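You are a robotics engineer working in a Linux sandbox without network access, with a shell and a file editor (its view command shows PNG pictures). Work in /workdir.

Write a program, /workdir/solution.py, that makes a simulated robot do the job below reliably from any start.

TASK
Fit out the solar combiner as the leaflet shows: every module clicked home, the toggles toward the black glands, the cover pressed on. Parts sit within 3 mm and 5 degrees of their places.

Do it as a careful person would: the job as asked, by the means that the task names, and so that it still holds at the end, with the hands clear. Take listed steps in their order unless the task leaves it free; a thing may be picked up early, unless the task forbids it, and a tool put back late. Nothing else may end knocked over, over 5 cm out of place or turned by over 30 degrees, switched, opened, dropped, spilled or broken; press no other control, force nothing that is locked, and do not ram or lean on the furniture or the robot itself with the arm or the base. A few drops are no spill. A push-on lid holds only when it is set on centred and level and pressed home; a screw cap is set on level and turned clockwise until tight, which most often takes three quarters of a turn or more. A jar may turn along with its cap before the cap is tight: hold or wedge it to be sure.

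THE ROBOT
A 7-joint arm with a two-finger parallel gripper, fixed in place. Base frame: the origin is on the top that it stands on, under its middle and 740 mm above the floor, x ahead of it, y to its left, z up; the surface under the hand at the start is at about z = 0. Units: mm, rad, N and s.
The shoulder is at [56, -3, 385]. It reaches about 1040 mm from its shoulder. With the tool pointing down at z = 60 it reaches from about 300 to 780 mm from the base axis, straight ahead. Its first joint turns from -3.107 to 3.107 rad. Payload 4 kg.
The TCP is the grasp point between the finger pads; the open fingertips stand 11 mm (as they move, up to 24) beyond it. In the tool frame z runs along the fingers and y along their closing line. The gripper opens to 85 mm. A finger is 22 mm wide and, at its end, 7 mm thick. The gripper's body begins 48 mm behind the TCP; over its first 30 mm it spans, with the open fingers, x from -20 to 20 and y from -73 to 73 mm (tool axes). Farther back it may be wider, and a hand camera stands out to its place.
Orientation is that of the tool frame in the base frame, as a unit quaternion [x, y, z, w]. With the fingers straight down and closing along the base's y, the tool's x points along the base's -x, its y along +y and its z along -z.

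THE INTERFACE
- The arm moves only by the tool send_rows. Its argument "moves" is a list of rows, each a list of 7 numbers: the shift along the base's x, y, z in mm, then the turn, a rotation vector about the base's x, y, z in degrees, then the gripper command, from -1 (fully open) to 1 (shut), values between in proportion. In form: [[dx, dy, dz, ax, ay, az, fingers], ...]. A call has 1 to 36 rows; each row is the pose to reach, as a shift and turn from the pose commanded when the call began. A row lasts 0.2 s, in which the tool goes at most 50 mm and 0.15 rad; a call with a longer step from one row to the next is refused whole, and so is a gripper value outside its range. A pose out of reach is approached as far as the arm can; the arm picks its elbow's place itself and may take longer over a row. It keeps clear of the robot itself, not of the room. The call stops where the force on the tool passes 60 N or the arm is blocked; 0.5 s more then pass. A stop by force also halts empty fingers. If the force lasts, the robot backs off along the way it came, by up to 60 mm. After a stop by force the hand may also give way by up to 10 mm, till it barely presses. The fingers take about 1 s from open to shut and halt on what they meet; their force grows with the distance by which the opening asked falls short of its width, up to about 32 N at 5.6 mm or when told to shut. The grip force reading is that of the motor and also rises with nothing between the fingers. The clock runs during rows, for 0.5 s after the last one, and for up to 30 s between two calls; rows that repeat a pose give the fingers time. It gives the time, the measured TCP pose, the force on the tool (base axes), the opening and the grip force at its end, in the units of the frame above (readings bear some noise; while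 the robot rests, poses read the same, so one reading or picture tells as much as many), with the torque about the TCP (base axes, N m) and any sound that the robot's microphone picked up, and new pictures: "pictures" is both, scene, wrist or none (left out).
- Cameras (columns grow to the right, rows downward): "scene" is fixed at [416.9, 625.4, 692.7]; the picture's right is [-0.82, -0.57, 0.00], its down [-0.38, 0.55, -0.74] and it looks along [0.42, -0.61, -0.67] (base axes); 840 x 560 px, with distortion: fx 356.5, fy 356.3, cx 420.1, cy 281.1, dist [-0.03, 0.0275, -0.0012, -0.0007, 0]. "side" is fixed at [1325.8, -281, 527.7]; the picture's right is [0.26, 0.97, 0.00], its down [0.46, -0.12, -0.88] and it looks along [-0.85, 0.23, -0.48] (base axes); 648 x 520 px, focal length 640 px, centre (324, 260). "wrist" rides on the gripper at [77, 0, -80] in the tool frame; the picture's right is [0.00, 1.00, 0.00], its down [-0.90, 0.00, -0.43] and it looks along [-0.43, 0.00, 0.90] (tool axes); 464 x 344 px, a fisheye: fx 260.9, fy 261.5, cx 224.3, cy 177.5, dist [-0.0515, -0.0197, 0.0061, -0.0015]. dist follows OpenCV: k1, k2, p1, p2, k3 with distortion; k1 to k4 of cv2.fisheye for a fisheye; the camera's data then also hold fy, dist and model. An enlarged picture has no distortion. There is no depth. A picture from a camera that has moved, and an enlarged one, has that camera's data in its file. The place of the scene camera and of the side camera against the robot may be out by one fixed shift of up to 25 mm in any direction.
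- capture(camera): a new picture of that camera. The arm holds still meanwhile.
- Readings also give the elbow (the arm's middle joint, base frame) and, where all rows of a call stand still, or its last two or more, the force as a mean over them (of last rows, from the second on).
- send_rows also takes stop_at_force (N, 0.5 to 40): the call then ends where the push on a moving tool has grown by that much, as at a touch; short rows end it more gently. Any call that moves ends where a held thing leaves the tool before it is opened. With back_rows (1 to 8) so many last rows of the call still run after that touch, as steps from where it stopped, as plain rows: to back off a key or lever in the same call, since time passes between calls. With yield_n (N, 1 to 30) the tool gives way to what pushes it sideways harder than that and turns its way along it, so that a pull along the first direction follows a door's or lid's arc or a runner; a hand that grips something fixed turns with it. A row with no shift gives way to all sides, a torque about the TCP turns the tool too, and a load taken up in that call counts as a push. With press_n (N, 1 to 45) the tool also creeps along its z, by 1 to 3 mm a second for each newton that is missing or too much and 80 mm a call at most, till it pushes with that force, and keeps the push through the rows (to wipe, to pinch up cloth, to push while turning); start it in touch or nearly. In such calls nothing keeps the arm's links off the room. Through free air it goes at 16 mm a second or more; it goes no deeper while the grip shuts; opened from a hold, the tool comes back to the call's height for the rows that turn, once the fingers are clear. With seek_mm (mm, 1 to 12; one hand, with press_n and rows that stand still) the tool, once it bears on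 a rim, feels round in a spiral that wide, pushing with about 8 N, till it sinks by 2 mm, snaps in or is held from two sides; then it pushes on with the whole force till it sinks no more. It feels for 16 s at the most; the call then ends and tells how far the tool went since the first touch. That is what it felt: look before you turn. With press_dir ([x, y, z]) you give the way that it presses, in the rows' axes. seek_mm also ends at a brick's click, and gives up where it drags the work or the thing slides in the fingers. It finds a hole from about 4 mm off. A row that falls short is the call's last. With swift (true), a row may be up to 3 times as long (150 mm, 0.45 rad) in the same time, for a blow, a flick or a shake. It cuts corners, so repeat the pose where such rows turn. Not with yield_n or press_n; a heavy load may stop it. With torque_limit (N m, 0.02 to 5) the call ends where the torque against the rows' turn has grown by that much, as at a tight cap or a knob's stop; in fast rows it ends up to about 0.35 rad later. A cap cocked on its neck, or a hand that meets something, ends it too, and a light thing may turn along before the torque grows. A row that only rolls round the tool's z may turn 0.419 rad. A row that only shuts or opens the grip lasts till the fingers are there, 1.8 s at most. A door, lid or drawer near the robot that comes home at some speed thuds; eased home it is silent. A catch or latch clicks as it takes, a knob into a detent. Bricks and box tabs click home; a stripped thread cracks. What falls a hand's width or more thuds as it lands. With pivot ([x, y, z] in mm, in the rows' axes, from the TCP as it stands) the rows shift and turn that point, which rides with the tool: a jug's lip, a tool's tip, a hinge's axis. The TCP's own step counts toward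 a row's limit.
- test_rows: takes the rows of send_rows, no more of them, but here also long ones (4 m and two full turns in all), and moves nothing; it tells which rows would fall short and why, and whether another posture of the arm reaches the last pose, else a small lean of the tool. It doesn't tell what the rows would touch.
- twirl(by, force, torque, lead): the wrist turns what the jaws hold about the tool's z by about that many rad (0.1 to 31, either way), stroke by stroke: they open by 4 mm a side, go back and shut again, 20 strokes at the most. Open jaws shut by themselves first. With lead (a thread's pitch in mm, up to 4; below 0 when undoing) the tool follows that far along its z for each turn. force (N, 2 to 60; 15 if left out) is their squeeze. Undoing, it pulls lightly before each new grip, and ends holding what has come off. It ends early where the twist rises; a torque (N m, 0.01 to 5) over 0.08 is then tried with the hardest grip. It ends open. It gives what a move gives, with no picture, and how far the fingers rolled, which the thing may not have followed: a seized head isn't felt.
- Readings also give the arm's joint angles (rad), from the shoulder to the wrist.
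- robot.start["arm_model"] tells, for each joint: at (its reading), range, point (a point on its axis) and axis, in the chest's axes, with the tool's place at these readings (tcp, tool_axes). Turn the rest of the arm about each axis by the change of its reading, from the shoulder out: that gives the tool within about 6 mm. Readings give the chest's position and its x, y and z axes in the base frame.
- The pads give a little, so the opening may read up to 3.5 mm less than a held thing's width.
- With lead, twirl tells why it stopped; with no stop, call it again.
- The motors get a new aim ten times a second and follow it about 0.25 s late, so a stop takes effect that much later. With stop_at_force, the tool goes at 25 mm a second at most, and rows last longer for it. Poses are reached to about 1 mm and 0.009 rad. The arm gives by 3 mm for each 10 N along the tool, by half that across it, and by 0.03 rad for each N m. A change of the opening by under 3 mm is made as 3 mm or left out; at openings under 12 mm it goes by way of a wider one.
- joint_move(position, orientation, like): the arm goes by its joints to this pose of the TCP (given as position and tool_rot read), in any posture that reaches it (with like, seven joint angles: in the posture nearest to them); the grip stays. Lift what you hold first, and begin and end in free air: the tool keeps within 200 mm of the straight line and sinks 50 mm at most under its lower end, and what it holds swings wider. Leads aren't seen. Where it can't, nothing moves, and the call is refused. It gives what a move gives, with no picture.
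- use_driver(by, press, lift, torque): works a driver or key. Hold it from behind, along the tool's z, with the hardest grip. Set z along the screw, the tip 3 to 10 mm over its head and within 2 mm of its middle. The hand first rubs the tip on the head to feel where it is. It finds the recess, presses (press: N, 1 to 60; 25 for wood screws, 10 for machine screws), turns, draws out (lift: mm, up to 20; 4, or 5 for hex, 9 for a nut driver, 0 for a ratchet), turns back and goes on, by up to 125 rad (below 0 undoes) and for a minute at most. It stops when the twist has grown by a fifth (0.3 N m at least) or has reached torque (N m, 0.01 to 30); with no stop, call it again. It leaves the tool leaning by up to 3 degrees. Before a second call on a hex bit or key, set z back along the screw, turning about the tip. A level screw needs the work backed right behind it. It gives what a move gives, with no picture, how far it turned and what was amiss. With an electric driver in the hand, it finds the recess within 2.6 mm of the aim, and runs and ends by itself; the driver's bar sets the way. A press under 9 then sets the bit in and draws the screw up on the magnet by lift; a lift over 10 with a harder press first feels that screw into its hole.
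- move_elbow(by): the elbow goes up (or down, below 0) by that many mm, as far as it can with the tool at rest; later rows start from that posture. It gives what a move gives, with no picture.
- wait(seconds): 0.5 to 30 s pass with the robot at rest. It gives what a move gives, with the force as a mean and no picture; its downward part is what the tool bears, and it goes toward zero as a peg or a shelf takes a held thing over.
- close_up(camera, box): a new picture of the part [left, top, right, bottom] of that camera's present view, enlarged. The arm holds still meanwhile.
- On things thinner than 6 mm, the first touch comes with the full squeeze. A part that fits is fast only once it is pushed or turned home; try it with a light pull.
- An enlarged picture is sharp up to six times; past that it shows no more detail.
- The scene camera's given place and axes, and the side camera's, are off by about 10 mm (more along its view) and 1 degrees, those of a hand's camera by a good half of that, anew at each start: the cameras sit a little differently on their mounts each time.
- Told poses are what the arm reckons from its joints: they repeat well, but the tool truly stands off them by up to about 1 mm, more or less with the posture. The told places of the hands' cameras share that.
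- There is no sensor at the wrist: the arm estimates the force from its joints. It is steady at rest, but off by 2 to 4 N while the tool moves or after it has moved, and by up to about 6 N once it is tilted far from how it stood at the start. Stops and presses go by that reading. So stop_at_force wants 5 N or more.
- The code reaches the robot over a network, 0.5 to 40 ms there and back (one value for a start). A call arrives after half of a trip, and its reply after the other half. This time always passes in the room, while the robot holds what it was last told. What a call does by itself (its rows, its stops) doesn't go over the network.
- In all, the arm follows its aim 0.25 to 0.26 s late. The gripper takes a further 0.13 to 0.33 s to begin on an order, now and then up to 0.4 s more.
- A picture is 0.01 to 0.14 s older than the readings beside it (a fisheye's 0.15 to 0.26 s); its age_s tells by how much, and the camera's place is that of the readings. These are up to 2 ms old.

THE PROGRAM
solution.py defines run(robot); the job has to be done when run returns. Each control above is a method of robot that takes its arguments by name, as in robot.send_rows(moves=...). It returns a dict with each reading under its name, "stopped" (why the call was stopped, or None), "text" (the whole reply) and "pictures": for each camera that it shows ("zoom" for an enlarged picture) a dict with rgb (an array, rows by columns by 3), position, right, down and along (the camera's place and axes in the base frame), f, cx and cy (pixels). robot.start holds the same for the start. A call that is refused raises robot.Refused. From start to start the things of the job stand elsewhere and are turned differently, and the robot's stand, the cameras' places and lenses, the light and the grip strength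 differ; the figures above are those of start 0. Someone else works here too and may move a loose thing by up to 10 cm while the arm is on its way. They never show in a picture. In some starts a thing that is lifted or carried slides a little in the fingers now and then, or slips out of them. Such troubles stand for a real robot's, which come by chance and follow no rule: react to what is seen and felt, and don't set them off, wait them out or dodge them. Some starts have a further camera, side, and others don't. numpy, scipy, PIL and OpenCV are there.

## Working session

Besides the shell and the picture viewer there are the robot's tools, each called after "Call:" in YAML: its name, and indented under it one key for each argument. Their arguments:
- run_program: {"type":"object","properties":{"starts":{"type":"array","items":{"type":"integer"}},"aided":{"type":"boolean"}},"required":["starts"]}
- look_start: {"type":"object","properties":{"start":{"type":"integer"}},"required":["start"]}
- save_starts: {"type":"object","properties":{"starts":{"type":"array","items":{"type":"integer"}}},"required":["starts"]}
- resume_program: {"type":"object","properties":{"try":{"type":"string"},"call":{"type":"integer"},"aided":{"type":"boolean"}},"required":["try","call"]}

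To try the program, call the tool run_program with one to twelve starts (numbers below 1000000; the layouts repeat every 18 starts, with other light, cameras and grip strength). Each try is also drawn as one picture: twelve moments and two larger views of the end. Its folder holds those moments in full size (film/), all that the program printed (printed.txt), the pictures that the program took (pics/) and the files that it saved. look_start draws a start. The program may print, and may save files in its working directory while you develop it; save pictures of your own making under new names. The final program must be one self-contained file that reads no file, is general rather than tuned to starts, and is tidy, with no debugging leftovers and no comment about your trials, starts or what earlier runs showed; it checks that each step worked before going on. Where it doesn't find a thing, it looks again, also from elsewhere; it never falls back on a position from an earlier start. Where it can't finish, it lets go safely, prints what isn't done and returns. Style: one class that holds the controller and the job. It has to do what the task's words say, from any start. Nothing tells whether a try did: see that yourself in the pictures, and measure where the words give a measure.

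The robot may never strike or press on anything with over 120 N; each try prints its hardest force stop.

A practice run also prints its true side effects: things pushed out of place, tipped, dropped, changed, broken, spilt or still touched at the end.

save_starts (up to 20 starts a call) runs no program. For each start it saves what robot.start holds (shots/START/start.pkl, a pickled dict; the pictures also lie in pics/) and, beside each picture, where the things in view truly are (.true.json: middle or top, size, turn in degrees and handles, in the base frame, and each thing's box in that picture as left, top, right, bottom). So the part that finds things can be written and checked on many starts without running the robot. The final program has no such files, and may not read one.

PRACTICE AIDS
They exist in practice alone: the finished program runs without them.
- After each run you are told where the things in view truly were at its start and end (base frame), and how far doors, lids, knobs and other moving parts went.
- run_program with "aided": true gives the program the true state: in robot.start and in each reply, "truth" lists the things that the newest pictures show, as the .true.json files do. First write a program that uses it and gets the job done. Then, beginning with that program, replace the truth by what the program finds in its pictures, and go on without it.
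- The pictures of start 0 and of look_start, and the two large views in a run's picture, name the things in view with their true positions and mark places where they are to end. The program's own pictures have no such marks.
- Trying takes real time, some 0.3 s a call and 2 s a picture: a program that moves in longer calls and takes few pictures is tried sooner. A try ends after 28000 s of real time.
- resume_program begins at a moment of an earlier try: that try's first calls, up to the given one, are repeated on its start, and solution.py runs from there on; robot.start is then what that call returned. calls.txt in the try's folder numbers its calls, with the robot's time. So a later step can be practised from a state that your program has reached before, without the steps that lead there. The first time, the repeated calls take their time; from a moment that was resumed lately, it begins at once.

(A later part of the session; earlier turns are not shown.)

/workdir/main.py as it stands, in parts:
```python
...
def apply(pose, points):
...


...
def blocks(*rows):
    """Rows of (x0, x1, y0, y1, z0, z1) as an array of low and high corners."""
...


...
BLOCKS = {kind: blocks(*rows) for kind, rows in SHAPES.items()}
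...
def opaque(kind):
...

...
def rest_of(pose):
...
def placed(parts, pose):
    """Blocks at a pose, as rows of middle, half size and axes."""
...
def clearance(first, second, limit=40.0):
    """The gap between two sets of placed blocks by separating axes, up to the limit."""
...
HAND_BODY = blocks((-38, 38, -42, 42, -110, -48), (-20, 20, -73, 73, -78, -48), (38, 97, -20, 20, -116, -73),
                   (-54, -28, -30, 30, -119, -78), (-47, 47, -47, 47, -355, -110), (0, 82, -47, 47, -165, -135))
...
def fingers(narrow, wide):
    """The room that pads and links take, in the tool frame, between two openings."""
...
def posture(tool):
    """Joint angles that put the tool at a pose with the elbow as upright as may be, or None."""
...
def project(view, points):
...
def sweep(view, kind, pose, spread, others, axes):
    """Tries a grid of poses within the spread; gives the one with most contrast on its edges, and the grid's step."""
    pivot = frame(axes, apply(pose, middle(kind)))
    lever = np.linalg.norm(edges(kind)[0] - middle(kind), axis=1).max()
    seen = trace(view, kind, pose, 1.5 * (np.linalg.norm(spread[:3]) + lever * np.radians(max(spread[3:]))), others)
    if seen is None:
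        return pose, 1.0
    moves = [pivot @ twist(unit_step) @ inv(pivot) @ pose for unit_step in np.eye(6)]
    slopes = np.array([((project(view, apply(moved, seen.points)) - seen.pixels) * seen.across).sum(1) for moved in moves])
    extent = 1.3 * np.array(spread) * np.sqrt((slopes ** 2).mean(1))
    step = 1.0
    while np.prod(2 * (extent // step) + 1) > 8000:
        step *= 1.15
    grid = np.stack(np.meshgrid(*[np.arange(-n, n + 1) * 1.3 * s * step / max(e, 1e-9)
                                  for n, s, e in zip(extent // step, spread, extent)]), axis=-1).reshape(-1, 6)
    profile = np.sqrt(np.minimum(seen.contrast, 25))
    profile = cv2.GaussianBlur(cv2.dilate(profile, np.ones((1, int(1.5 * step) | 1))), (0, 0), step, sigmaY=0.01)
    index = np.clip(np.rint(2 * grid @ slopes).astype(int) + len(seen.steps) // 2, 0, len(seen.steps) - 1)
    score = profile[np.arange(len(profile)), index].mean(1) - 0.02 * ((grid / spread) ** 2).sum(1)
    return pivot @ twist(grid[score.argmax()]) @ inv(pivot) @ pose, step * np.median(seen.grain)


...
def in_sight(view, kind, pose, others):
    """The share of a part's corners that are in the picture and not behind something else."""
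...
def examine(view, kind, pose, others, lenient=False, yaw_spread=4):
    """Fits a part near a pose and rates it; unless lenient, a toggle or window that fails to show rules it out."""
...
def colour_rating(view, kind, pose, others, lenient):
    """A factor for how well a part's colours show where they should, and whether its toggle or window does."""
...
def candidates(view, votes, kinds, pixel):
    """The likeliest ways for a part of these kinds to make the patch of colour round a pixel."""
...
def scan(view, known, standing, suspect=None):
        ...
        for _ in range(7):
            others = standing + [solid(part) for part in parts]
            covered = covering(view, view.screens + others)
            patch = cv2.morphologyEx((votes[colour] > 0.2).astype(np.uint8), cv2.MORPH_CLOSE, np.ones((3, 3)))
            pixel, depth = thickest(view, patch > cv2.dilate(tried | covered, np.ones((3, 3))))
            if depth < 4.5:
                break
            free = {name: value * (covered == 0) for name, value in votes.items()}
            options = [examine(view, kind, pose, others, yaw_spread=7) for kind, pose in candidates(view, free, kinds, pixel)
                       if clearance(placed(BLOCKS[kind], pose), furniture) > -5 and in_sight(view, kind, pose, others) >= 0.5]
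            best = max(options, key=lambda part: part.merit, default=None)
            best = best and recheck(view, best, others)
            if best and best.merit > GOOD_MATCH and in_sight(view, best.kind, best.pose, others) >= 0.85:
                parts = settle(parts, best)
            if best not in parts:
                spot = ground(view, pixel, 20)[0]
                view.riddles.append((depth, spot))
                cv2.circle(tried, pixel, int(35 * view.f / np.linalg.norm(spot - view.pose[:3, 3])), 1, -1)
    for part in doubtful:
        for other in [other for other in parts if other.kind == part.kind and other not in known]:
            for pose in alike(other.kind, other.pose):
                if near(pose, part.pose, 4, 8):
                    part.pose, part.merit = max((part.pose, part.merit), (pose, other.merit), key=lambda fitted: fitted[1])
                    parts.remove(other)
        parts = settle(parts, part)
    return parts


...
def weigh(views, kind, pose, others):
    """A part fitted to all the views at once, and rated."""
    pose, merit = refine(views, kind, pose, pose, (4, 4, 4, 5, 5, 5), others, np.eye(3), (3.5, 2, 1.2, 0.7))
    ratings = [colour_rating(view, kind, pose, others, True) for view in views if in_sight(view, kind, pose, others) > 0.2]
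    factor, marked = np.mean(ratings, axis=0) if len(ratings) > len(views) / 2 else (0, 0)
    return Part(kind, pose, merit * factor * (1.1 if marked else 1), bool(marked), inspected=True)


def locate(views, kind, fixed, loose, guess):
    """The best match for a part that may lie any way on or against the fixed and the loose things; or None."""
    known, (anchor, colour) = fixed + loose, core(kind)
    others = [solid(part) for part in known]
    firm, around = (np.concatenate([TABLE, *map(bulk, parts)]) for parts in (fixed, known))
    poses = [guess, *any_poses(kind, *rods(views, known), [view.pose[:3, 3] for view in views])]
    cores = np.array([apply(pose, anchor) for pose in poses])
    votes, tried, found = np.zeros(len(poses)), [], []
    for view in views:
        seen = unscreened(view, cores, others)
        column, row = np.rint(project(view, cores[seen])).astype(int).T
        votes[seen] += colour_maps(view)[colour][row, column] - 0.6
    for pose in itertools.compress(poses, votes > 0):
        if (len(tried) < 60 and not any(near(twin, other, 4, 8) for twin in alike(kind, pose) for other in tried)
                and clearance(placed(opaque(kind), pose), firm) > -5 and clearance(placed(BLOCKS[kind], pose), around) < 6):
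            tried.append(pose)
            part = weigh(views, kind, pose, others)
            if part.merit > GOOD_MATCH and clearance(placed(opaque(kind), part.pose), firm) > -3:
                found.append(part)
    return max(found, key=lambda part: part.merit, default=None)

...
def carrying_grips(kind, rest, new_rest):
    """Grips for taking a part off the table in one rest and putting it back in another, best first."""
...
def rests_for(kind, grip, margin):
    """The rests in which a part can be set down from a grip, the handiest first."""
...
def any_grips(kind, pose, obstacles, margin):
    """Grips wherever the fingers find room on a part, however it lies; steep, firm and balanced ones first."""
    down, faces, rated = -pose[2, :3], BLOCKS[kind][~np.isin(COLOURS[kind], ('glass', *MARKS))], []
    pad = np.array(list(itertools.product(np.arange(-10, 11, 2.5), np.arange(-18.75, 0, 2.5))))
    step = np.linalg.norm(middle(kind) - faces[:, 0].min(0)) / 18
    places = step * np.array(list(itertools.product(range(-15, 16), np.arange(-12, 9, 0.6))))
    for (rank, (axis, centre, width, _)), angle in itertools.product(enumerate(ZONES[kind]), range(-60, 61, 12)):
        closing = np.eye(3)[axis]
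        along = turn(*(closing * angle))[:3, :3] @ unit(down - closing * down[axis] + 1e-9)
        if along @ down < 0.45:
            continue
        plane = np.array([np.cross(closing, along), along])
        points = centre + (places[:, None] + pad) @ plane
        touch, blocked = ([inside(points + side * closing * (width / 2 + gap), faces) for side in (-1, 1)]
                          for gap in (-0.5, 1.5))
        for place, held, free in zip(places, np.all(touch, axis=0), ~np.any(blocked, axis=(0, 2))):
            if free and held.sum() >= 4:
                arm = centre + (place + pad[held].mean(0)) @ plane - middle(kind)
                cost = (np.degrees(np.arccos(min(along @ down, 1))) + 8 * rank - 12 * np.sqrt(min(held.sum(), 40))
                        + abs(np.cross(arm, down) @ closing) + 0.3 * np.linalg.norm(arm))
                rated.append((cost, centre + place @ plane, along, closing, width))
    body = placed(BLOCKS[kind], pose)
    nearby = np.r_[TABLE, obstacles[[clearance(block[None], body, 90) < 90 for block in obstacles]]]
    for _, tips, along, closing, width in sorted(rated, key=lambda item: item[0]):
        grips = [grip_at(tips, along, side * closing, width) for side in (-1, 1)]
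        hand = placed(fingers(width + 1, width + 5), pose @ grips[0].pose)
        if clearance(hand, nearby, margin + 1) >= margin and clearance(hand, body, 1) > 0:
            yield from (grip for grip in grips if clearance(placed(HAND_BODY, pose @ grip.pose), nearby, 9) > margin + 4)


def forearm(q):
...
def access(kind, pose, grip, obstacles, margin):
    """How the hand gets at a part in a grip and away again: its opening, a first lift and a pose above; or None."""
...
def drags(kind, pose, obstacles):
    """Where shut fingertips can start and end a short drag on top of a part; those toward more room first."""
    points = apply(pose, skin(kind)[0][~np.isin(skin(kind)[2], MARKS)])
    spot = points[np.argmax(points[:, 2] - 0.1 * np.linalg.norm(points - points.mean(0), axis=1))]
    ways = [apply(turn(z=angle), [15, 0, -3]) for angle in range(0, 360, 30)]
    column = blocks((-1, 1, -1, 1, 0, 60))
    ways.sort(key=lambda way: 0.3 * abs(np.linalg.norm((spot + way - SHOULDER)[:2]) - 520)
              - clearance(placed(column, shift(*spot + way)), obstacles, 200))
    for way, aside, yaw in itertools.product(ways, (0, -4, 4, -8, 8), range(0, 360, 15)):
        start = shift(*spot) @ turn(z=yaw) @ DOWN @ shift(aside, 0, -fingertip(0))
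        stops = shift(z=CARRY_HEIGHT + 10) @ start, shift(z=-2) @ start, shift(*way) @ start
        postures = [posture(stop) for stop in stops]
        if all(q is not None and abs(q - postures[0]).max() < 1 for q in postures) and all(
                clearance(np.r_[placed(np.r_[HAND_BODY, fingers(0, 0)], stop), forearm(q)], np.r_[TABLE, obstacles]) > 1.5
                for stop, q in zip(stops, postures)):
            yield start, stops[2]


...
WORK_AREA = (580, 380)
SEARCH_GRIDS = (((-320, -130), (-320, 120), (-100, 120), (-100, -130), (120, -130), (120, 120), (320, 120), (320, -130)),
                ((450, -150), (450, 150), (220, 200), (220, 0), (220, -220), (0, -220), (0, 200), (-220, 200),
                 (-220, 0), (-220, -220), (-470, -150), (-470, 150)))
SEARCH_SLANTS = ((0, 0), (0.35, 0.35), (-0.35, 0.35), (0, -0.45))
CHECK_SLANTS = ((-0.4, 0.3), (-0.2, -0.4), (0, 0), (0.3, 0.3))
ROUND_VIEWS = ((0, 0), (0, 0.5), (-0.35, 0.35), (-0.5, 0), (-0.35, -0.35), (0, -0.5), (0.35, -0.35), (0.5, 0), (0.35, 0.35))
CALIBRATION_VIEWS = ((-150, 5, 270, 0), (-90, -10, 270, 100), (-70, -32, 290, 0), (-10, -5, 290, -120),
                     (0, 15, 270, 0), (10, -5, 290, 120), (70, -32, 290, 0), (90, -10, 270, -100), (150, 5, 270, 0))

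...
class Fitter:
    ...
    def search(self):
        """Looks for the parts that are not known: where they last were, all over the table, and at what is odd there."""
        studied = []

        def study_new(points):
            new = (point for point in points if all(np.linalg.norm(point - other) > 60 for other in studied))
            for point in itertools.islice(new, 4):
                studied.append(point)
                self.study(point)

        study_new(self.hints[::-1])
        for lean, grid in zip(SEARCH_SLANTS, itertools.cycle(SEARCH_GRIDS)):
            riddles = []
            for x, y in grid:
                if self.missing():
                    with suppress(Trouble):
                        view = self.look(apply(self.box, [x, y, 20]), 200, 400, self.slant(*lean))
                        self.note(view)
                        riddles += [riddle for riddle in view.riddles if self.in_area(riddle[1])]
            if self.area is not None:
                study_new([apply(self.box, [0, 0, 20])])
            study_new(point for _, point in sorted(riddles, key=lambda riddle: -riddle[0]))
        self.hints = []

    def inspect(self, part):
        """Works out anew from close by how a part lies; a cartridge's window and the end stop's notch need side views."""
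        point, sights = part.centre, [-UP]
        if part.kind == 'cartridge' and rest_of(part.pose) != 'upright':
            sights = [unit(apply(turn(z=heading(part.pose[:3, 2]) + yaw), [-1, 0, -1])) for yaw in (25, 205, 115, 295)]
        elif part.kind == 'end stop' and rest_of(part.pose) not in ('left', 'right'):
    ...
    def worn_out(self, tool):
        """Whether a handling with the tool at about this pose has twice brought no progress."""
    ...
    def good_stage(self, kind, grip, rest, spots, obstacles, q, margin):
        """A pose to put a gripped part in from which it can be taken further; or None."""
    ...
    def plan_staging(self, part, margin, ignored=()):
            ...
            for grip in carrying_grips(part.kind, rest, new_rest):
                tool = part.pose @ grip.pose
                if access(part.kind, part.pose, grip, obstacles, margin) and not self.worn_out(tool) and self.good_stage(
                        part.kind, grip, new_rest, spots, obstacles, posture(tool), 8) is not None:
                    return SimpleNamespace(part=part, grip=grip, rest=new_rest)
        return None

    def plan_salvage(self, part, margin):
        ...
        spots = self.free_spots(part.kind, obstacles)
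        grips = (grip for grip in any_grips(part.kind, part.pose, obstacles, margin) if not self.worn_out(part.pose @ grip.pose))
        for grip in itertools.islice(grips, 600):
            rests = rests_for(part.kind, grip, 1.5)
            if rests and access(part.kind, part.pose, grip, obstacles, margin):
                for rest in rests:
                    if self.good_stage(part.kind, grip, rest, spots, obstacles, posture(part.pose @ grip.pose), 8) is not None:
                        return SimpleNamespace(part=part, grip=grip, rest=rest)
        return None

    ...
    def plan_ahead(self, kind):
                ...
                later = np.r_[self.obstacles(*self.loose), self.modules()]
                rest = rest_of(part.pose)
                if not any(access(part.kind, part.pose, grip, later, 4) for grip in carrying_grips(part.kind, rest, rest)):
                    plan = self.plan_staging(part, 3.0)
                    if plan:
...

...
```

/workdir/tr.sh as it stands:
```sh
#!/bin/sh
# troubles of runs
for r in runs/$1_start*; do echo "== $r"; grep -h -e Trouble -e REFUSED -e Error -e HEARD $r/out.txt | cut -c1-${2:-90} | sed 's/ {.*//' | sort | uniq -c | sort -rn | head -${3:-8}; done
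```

```bash
cd /workdir && python3 - <<'E'
def sub(f,a,b):
    s=open(f).read(); assert s.count(a)==1,(f,a,s.count(a)); open(f,'w').write(s.replace(a,b))
sub('src/p2.py','''    slopes = np.array([((project(view, apply(moved, seen.points)) - seen.pixels) * seen.across).sum(1) for moved in moves])
''','''    slopes = (np.array([project(view, apply(moved, seen.points)) - seen.pixels for moved in moves]) * seen.across).sum(2)
'''.replace("    slopes = (np.array([project(view, apply(moved, seen.points)) - seen.pixels for moved in moves]) * seen.across).sum(2)\n",
"    shifted = np.array([project(view, apply(moved, seen.points)) for moved in moves])\n    slopes = ((shifted - seen.pixels) * seen.across).sum(2)\n"))
sub('src/p2.py','''            options = [examine(view, kind, pose, others, yaw_spread=7) for kind, pose in candidates(view, free, kinds, pixel)
                       if clearance(placed(BLOCKS[kind], pose), furniture) > -5 and in_sight(view, kind, pose, others) >= 0.5]
''','''            options = [examine(view, kind, pose, others, yaw_spread=7)
                       for kind, pose in candidates(view, free, kinds, pixel)
                       if clearance(placed(BLOCKS[kind], pose), furniture) > -5
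                       and in_sight(view, kind, pose, others) >= 0.5]
''')
sub('src/p2.py','''                    part.pose, part.merit = max((part.pose, part.merit), (pose, other.merit), key=lambda fitted: fitted[1])
                    parts.remove(other)
''','''                    parts.remove(other)
                    if other.merit > part.merit:
                        part.pose, part.merit = pose, other.merit
''')
sub('src/p2.py','''    ratings = [colour_rating(view, kind, pose, others, True) for view in views if in_sight(view, kind, pose, others) > 0.2]
''','''    ratings = [colour_rating(view, kind, pose, others, lenient=True)
               for view in views if in_sight(view, kind, pose, others) > 0.2]
''')
sub('src/p2.py','''                and clearance(placed(opaque(kind), pose), firm) > -5 and clearance(placed(BLOCKS[kind], pose), around) < 6):
''','''                and clearance(placed(opaque(kind), pose), firm) > -5
                and clearance(placed(BLOCKS[kind], pose), around) < 6):
''')
sub('src/p3.py','''            yield from (grip for grip in grips if clearance(placed(HAND_BODY, pose @ grip.pose), nearby, 9) > margin + 4)
''','''            for grip in grips:
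                if clearance(placed(HAND_BODY, pose @ grip.pose), nearby, 9) > margin + 4:
                    yield grip
''')
sub('src/p3.py','''    column = blocks((-1, 1, -1, 1, 0, 60))
''','''    column, hand = blocks((-1, 1, -1, 1, 0, 60)), np.r_[HAND_BODY, fingers(0, 0)]
''')
sub('src/p3.py',"clearance(np.r_[placed(np.r_[HAND_BODY, fingers(0, 0)], stop), forearm(q)]","clearance(np.r_[placed(hand, stop), forearm(q)]")
sub('src/p4.py','''SEARCH_GRIDS = (((-320, -130), (-320, 120), (-100, 120), (-100, -130), (120, -130), (120, 120), (320, 120), (320, -130)),
''','''SEARCH_GRIDS = (((-320, -130), (-320, 120), (-100, 120), (-100, -130), (120, -130), (120, 120), (320, 120),
                 (320, -130)),
''')
sub('src/p4.py','''ROUND_VIEWS = ((0, 0), (0, 0.5), (-0.35, 0.35), (-0.5, 0), (-0.35, -0.35), (0, -0.5), (0.35, -0.35), (0.5, 0), (0.35, 0.35))
''','''ROUND_VIEWS = ((0, 0), (0, 0.5), (-0.35, 0.35), (-0.5, 0), (-0.35, -0.35), (0, -0.5), (0.35, -0.35), (0.5, 0),
               (0.35, 0.35))
''')
sub('src/p4.py','"""Looks for the parts that are not known: where they last were, all over the table, and at what is odd there."""','"""Looks for the missing parts: where they last were, all over the table, and at whatever is odd there."""')
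sub('src/p4.py','"""Works out anew from close by how a part lies; a cartridge\'s window and the end stop\'s notch need side views."""','"""Works out anew from close by how a part lies; a window or a notch may only show from the side."""')
sub('src/p5.py','''                tool = part.pose @ grip.pose
                if access(part.kind, part.pose, grip, obstacles, margin) and not self.worn_out(tool) and self.good_stage(
                        part.kind, grip, new_rest, spots, obstacles, posture(tool), 8) is not None:
                    return SimpleNamespace(part=part, grip=grip, rest=new_rest)
''','''                tool = part.pose @ grip.pose
                if access(part.kind, part.pose, grip, obstacles, margin) and not self.worn_out(tool):
                    if self.good_stage(part.kind, grip, new_rest, spots, obstacles, posture(tool), 8) is not None:
                        return SimpleNamespace(part=part, grip=grip, rest=new_rest)
''')
sub('src/p5.py','''        grips = (grip for grip in any_grips(part.kind, part.pose, obstacles, margin) if not self.worn_out(part.pose @ grip.pose))
        for grip in itertools.islice(grips, 600):
            rests = rests_for(part.kind, grip, 1.5)
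            if rests and access(part.kind, part.pose, grip, obstacles, margin):
                for rest in rests:
                    if self.good_stage(part.kind, grip, rest, spots, obstacles, posture(part.pose @ grip.pose), 8) is not None:
''','''        for grip in itertools.islice(any_grips(part.kind, part.pose, obstacles, margin), 700):
            tool, rests = part.pose @ grip.pose, rests_for(part.kind, grip, 1.5)
            if rests and not self.worn_out(tool) and access(part.kind, part.pose, grip, obstacles, margin):
                for rest in rests:
                    if self.good_stage(part.kind, grip, rest, spots, obstacles, posture(tool), 8) is not None:
''')
sub('src/p5.py','''                rest = rest_of(part.pose)
                if not any(access(part.kind, part.pose, grip, later, 4) for grip in carrying_grips(part.kind, rest, rest)):
''','''                grips = carrying_grips(part.kind, rest_of(part.pose), rest_of(part.pose))
                if not any(access(part.kind, part.pose, grip, later, 4) for grip in grips):
''')
E
./build.sh; awk 'length>120' main.py; python3 -m py_compile main.py; python3 mock.py 2 0.15 1 6 12 | cut -c1-150; cat sol_dev.py; cp sol_dev.py solution.py
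```

```text
1 10 ok B B B B IuI SlSuS~oSlSuS~uS CuC C~fCfCuC ElEuE VuV   3
6 10 ok B~bB B B BbBuB IuI SlSuS CuC CuC VuElEuE~fEuE V   2
12 10 ok B~lB BuB BuB BlBuB IlIuI SlSuS ClCuC~fCuC CuC EuE~lEuE V   3
import sys; sys.path.insert(0,'/workdir')
from dev1 import run
```

Call:
run_program:
  starts: [119,120,121,122,123,124]
  aided: true

```text
start 119: the program ran to its end; ended at 1393 s after 850 calls; force stops 0; side effects: none; picture: runs/050_start119/film.png
truly, at the start (base frame, mm): string breaker middle [640.0, 45.0, 36.0], turned 158.0 degrees; string breaker middle [697.0, 11.0, 36.0], turned 174.0 degrees; string breaker middle [774.0, -119.0, 36.0], turned 179.0 degrees; string breaker middle [835.0, -23.0, 36.0], turned -168.0 degrees; main isolator middle [693.0, -233.0, 18.0], turned -18.0 degrees; surge base middle [671.0, -122.0, 18.0], turned 123.0 degrees; surge cartridge middle [187.0, -202.0, 9.0], turned 127.0 degrees; surge cartridge middle [255.0, 22.0, 9.0], turned -81.0 degrees; end stop middle [273.0, -96.0, 5.0], turned 22.0 degrees; clear cover middle [341.0, -220.0, 39.0], turned 5.0 degrees; leaflet middle [492.0, -402.0, 133.0], turned 179.0 degrees
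truly, at the end (base frame, mm): string breaker middle [547.0, -55.0, 43.0], turned 180.0 degrees; string breaker middle [529.0, -55.0, 43.0], turned 180.0 degrees; string breaker middle [511.0, -55.0, 43.0], turned 180.0 degrees; string breaker middle [493.0, -55.0, 43.0], turned 180.0 degrees; main isolator middle [466.0, -55.0, 43.0], turned 180.0 degrees; surge base middle [430.0, -55.0, 30.0], turned -180.0 degrees; surge cartridge middle [421.0, -55.0, 50.0], turned -180.0 degrees; surge cartridge middle [439.0, -55.0, 51.0], turned -180.0 degrees; end stop middle [407.0, -55.0, 24.0], turned 0.0 degrees; clear cover middle [480.0, -55.0, 65.0], turned 0.0 degrees; leaflet middle [492.0, -402.0, 133.0], turned 179.0 degrees
done seated 10 picks 23 troubles 4 cpu 74 wall 546

start 120: the program ran to its end; ended at 1878 s after 1133 calls; force stops 0; side effects: none; picture: runs/050_start120/film.png
truly, at the start (base frame, mm): string breaker middle [624.0, 368.0, 36.0], turned -178.0 degrees; string breaker middle [700.0, 293.0, 36.0], turned -164.0 degrees; string breaker middle [679.0, 466.0, 36.0], turned -179.0 degrees; string breaker middle [803.0, 455.0, 36.0], turned -163.0 degrees; main isolator middle [548.0, 216.0, 18.0], turned 78.0 degrees; surge base middle [796.0, 306.0, 18.0], turned -19.0 degrees; surge cartridge middle [495.0, 495.0, 9.0], turned 99.0 degrees; surge cartridge middle [605.0, 456.0, 9.0], turned 98.0 degrees; end stop middle [359.0, 202.0, 5.0], turned -174.0 degrees; clear cover middle [187.0, 347.0, 39.0], turned -157.0 degrees; leaflet middle [463.0, -5.0, 133.0], turned 172.0 degrees
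truly, at the end (base frame, mm): string breaker middle [547.0, 345.0, 43.0], turned 180.0 degrees; string breaker middle [529.0, 345.0, 43.0], turned -180.0 degrees; string breaker middle [493.0, 345.0, 43.0], turned -180.0 degrees; string breaker middle [511.0, 345.0, 43.0], turned -180.0 degrees; main isolator middle [466.0, 345.0, 43.0], turned -180.0 degrees; surge base middle [430.0, 345.0, 30.0], turned -180.0 degrees; surge cartridge middle [421.0, 345.0, 51.0], turned 0.0 degrees; surge cartridge middle [439.0, 345.0, 51.0], turned -180.0 degrees; end stop middle [407.0, 345.0, 24.0], turned 180.0 degrees; clear cover middle [480.0, 345.0, 65.0], turned 180.0 degrees; leaflet middle [463.0, -5.0, 133.0], turned 172.0 degrees
done seated 10 picks 37 troubles 15 cpu 126 wall 716

start 121: the program ran to its end; ended at 1848 s after 1096 calls; force stops 0; side effects: none; picture: runs/050_start121/film.png
truly, at the start (base frame, mm): string breaker middle [635.0, 31.0, 36.0], turned 118.0 degrees; string breaker middle [735.0, -17.0, 36.0], turned 153.0 degrees; string breaker middle [672.0, -118.0, 36.0], turned 155.0 degrees; string breaker middle [712.0, -283.0, 36.0], turned 126.0 degrees; main isolator middle [542.0, -269.0, 18.0], turned 6.0 degrees; surge base middle [811.0, -142.0, 18.0], turned 125.0 degrees; surge cartridge middle [374.0, 136.0, 9.0], turned -36.0 degrees; surge cartridge middle [431.0, 258.0, 9.0], turned -93.0 degrees; end stop middle [342.0, 206.0, 5.0], turned 59.0 degrees; clear cover middle [391.0, -140.0, 39.0], turned -42.0 degrees
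truly, at the end (base frame, mm): string breaker middle [547.0, -59.0, 43.0], turned 135.0 degrees; string breaker middle [560.0, -72.0, 43.0], turned 135.0 degrees; string breaker middle [522.0, -34.0, 43.0], turned 135.0 degrees; string breaker middle [535.0, -47.0, 43.0], turned 135.0 degrees; main isolator middle [503.0, -15.0, 43.0], turned 135.0 degrees; surge base middle [477.0, 11.0, 30.0], turned -45.0 degrees; surge cartridge middle [471.0, 17.0, 51.0], turned 135.0 degrees; surge cartridge middle [484.0, 4.0, 51.0], turned 135.0 degrees; end stop middle [461.0, 27.0, 24.0], turned 135.0 degrees; clear cover middle [513.0, -25.0, 65.0], turned -45.0 degrees; leaflet middle [301.0, -321.0, 133.0], turned 134.0 degrees
done seated 10 picks 31 troubles 11 cpu 111 wall 683

start 122: the program ran to its end; ended at 1356 s after 819 calls; force stops 0; side effects: none; picture: runs/050_start122/film.png
truly, at the start (base frame, mm): string breaker middle [601.0, 485.0, 36.0], turned 176.0 degrees; string breaker middle [631.0, 269.0, 36.0], turned 146.0 degrees; string breaker middle [737.0, 390.0, 36.0], turned -169.0 degrees; string breaker middle [806.0, 416.0, 36.0], turned 143.0 degrees; main isolator middle [429.0, 525.0, 18.0], turned 56.0 degrees; surge base middle [774.0, 224.0, 18.0], turned -53.0 degrees; surge cartridge middle [358.0, 167.0, 9.0], turned 42.0 degrees; surge cartridge middle [244.0, 553.0, 9.0], turned 147.0 degrees; end stop middle [536.0, 538.0, 5.0], turned 59.0 degrees; clear cover middle [196.0, 343.0, 39.0], turned 3.0 degrees; leaflet middle [489.0, -25.0, 133.0], turned -179.0 degrees
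truly, at the end (base frame, mm): string breaker middle [547.0, 345.0, 43.0], turned -180.0 degrees; string breaker middle [529.0, 345.0, 43.0], turned -180.0 degrees; string breaker middle [493.0, 345.0, 43.0], turned 180.0 degrees; string breaker middle [511.0, 345.0, 43.0], turned 180.0 degrees; main isolator middle [466.0, 345.0, 43.0], turned 180.0 degrees; surge base middle [430.0, 345.0, 30.0], turned 0.0 degrees; surge cartridge middle [439.0, 345.0, 51.0], turned 180.0 degrees; surge cartridge middle [421.0, 345.0, 51.0], turned 0.0 degrees; end stop middle [407.0, 345.0, 24.0], turned 180.0 degrees; clear cover middle [480.0, 345.0, 65.0], turned 0.0 degrees; leaflet middle [489.0, -25.0, 133.0], turned -179.0 degrees
done seated 10 picks 23 troubles 7 cpu 94 wall 558

start 123: the program ran to its end; ended at 1180 s after 663 calls; force stops 0; side effects: none; picture: runs/050_start123/film.png
truly, at the start (base frame, mm): string breaker middle [461.0, 430.0, 36.0], turned -172.0 degrees; string breaker middle [543.0, 379.0, 36.0], turned -166.0 degrees; string breaker middle [506.0, 505.0, 36.0], turned -127.0 degrees; string breaker middle [590.0, 416.0, 36.0], turned -140.0 degrees; main isolator middle [618.0, 604.0, 18.0], turned -119.0 degrees; surge base middle [713.0, 320.0, 18.0], turned 76.0 degrees; surge cartridge middle [545.0, 117.0, 9.0], turned 170.0 degrees; surge cartridge middle [255.0, 264.0, 9.0], turned -54.0 degrees; end stop middle [313.0, 162.0, 5.0], turned 160.0 degrees; clear cover middle [322.0, -25.0, 39.0], turned -140.0 degrees
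truly, at the end (base frame, mm): string breaker middle [496.0, 277.0, 43.0], turned -135.0 degrees; string breaker middle [471.0, 252.0, 43.0], turned -135.0 degrees; string breaker middle [458.0, 239.0, 43.0], turned -135.0 degrees; string breaker middle [484.0, 265.0, 43.0], turned -135.0 degrees; main isolator middle [439.0, 220.0, 43.0], turned -135.0 degrees; surge base middle [414.0, 195.0, 30.0], turned 45.0 degrees; surge cartridge middle [407.0, 188.0, 50.0], turned -135.0 degrees; surge cartridge middle [419.0, 200.0, 51.0], turned -135.0 degrees; end stop middle [397.0, 178.0, 24.0], turned -135.0 degrees; clear cover middle [449.0, 230.0, 65.0], turned -135.0 degrees; leaflet middle [727.0, 89.0, 133.0], turned -135.0 degrees
done seated 10 picks 16 troubles 0 cpu 132 wall 530

start 124: the program ran to its end; ended at 1431 s after 884 calls; force stops 0; side effects: none; picture: runs/050_start124/film.png
truly, at the start (base frame, mm): string breaker middle [468.0, -82.0, 36.0], turned 11.0 degrees; string breaker middle [389.0, -16.0, 36.0], turned 33.0 degrees; string breaker middle [398.0, -145.0, 36.0], turned 79.0 degrees; string breaker middle [248.0, -123.0, 36.0], turned 60.0 degrees; main isolator middle [631.0, -27.0, 18.0], turned 155.0 degrees; surge base middle [233.0, 70.0, 18.0], turned -121.0 degrees; surge cartridge middle [422.0, 288.0, 9.0], turned -81.0 degrees; surge cartridge middle [763.0, 200.0, 9.0], turned -10.0 degrees; end stop middle [725.0, 73.0, 5.0], turned -8.0 degrees; clear cover middle [635.0, 356.0, 39.0], turned 50.0 degrees
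truly, at the end (base frame, mm): string breaker middle [423.0, 76.0, 43.0], turned 45.0 degrees; string breaker middle [448.0, 102.0, 43.0], turned 45.0 degrees; string breaker middle [436.0, 89.0, 43.0], turned 45.0 degrees; string breaker middle [461.0, 115.0, 43.0], turned 45.0 degrees; main isolator middle [480.0, 134.0, 43.0], turned 45.0 degrees; surge base middle [506.0, 159.0, 30.0], turned -135.0 degrees; surge cartridge middle [500.0, 154.0, 51.0], turned 45.0 degrees; surge cartridge middle [512.0, 166.0, 50.0], turned -135.0 degrees; end stop middle [522.0, 175.0, 24.0], turned -135.0 degrees; clear cover middle [470.0, 124.0, 65.0], turned 45.0 degrees; leaflet middle [234.0, 379.0, 133.0], turned 57.0 degrees
done seated 10 picks 23 troubles 5 cpu 80 wall 564
```

```bash
cd /workdir && ./tr.sh 050 100 | grep -v HEARD; for s in 120 121; do echo == $s; grep -h 'PICK\|SEATED\|Trouble\|put_down\|push_home' runs/050_start$s/out.txt | sed -e 's/.*PICK \(.\)[a-z ]*:\(..\).* w \([0-9.]*\) tilt \(.*\)/\1\2\/\4/' -e 's/.*put_down \(.\).*/>\1/' -e 's/.*push_home/H/' -e 's/.*SEATED.*/OK|/' -e 's/.*did not get through.*left the tool.*/~lift/' -e 's/.*get there.*left the tool.*/~travel/' -e 's/.*moved in.*/~slid/' -e 's/Trouble: the //' | tr '\n' ' '; echo; done
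```

```text
== runs/050_start119
      2 Trouble: the arm did not get there (the held thing left the tool; the commanded pose is now the meas
      1 Trouble: the hand did not get through (stopped in row 2: the held thing left the tool; the commanded
      1 Trouble: the hand did not get through (stopped in row 1: the held thing left the tool; the commanded
      1 REFUSED joint_move it found no way there; nothing moved
== runs/050_start120
      8 REFUSED joint_move it found no way there; nothing moved
      6 Trouble: no free way for the arm.
      4 Trouble: the arm did not get there (the held thing left the tool; the commanded pose is now the meas
      2 Trouble: the breaker has moved in the fingers.
      1 Trouble: the hand did not get through (stopped in row 2: the held thing left the tool; the commanded
      1 Trouble: the cartridge is not where it was.
      1 Trouble: the cartridge has moved in the fingers.
== runs/050_start121
      4 Trouble: the hand did not get through (stopped in row 3: the held thing left the tool; the commanded
      4 Trouble: the arm did not get there (the held thing left the tool; the commanded pose is now the meas
      1 Trouble: the isolator has moved in the fingers.
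      1 Trouble: the hand did not get through (stopped in row 2: the held thing left the tool; the commanded
      1 Trouble: the cartridge has moved in the fingers.
== runs/050_start122
      3 Trouble: the arm did not get there (the held thing left the tool; the commanded pose is now the meas
      1 Trouble: the isolator is not where it was.
      1 Trouble: the hand did not get through (stopped in row 2: the held thing left the tool; the commanded
      1 Trouble: the hand did not get through (stopped in row 1: the held thing left the tool; the commanded
      1 Trouble: the breaker has moved in the fingers.
== runs/050_start123
== runs/050_start124
      3 Trouble: the arm did not get there (the held thing left the tool; the commanded pose is now the meas
      1 Trouble: the hand did not get through (stopped in row 2: the held thing left the tool; the commanded
      1 Trouble: the breaker has moved in the fingers.
== 120
bup/0 ~lift bup/0 H OK| bup/0 H OK| bup/30 >u bup/0 H ~slid >u bup/0 H OK| bup/15 >u bup/0 H ~slid >u bup/0 H OK| ile/0 >l ile/45 >u iup/0 H OK| sle/45 >u ~travel sle/45 >u sup/0 H OK| cle/0 >l cle/30 >u cup/0 H OK| cle/45 >u ~travel cle/45 >u cup/0 H ~slid >u cup/0 H ~travel cle/45 cartridge is not where it was. cle/0 >l ~travel cle/45 >u cup/0 H OK| ele/0 >l ele/45 Trouble: no free way for the arm. ele/45 Trouble: no free way for the arm. ele/45 Trouble: no free way for the arm. ele/45 Trouble: no free way for the arm. ele/30 Trouble: no free way for the arm. ele/30 Trouble: no free way for the arm. ele/0 >l ele/45 >u eup/0 H OK| cup/0 H OK| 
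== 121
bup/0 H OK| bup/0 H OK| bup/0 H ~travel bov/12 >f bup/0 H ~travel bup/0 H OK| bfr/45 >u bup/0 ~lift bup/0 ~lift bup/0 H OK| ile/25 >u iup/0 ~lift iri/45 >u iup/0 H ~travel iup/0 ~lift iri/5 >r iri/45 >u iup/0 H ~slid >u iup/0 H OK| sle/15 >l sle/45 >u ~travel sup/0 H OK| cle/45 >u cup/0 H OK| cle/45 >u cup/0 H ~slid >u cup/0 H OK| ele/45 >u ~lift ele/45 >u eup/0 H OK| cup/0 H OK| 
```

```bash
cd /workdir; ls; cat build.sh; wc -l src/*.py main.py; cat solution.py; ls runs | tail -20
```

```text
__pycache__
a.txt
b.txt
boxes.pkl
build.sh
cases.py
chk.py
dev1.py
dl.sh
ds.py
ds1.pkl
dv.py
ex.py
feat.pkl
kin.py
lay.py
lg.sh
loc.py
m1.pkl
m1.py
m1.txt
m2.pkl
m2.py
m2.txt
m3.pkl
m3.py
main.py
meas.py
mock.py
mock1.txt
mock2.txt
mont.py
o0.txt
o1.txt
odd.pkl
off.py
old_main.py
par.sh
pics
rect.py
rows.npy
runs
shots
sol_dev.py
sol_drop.py
solution.py
src
src_v1
src_v2
src_v3
st.py
start0
stf.py
sv.py
t1.py
t10.py
t11.py
t12.py
t13.py
t14.py
t15.py
t16.py
t17.py
t18.py
t19.py
t2.py
t20.py
t21.py
t22.py
t23.py
t24.py
t25.py
t26.py
t27.py
t28.py
t29.py
t3.py
t3b.py
t4.py
t40.py
t41.py
t42.py
t43.py
t44.py
t45.py
t46.py
t47.py
t48.py
t49.py
t5.py
t50.py
t6.py
t60.py
t61.py
t61.txt
t62.py
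t62.txt
t63.py
t64.py
t65.py
t66.py
t67.py
t68.py
t69.py
t7.py
t70.py
t8.py
t9.py
tr.sh
v
vw.py
why.py
#!/bin/sh
cat src/p[0-9].py > main.py
   280 src/p1.py
   631 src/p2.py
   207 src/p3.py
   313 src/p4.py
   389 src/p5.py
  1820 main.py
  3640 total
import sys; sys.path.insert(0,'/workdir')
from dev1 import run
045_start106
046_start105
046_start107
046_start110
046_start111
046_start112
047_start107
048_start113
048_start114
048_start115
048_start116
048_start117
048_start118
049_start110
050_start119
050_start120
050_start121
050_start122
050_start123
050_start124
```

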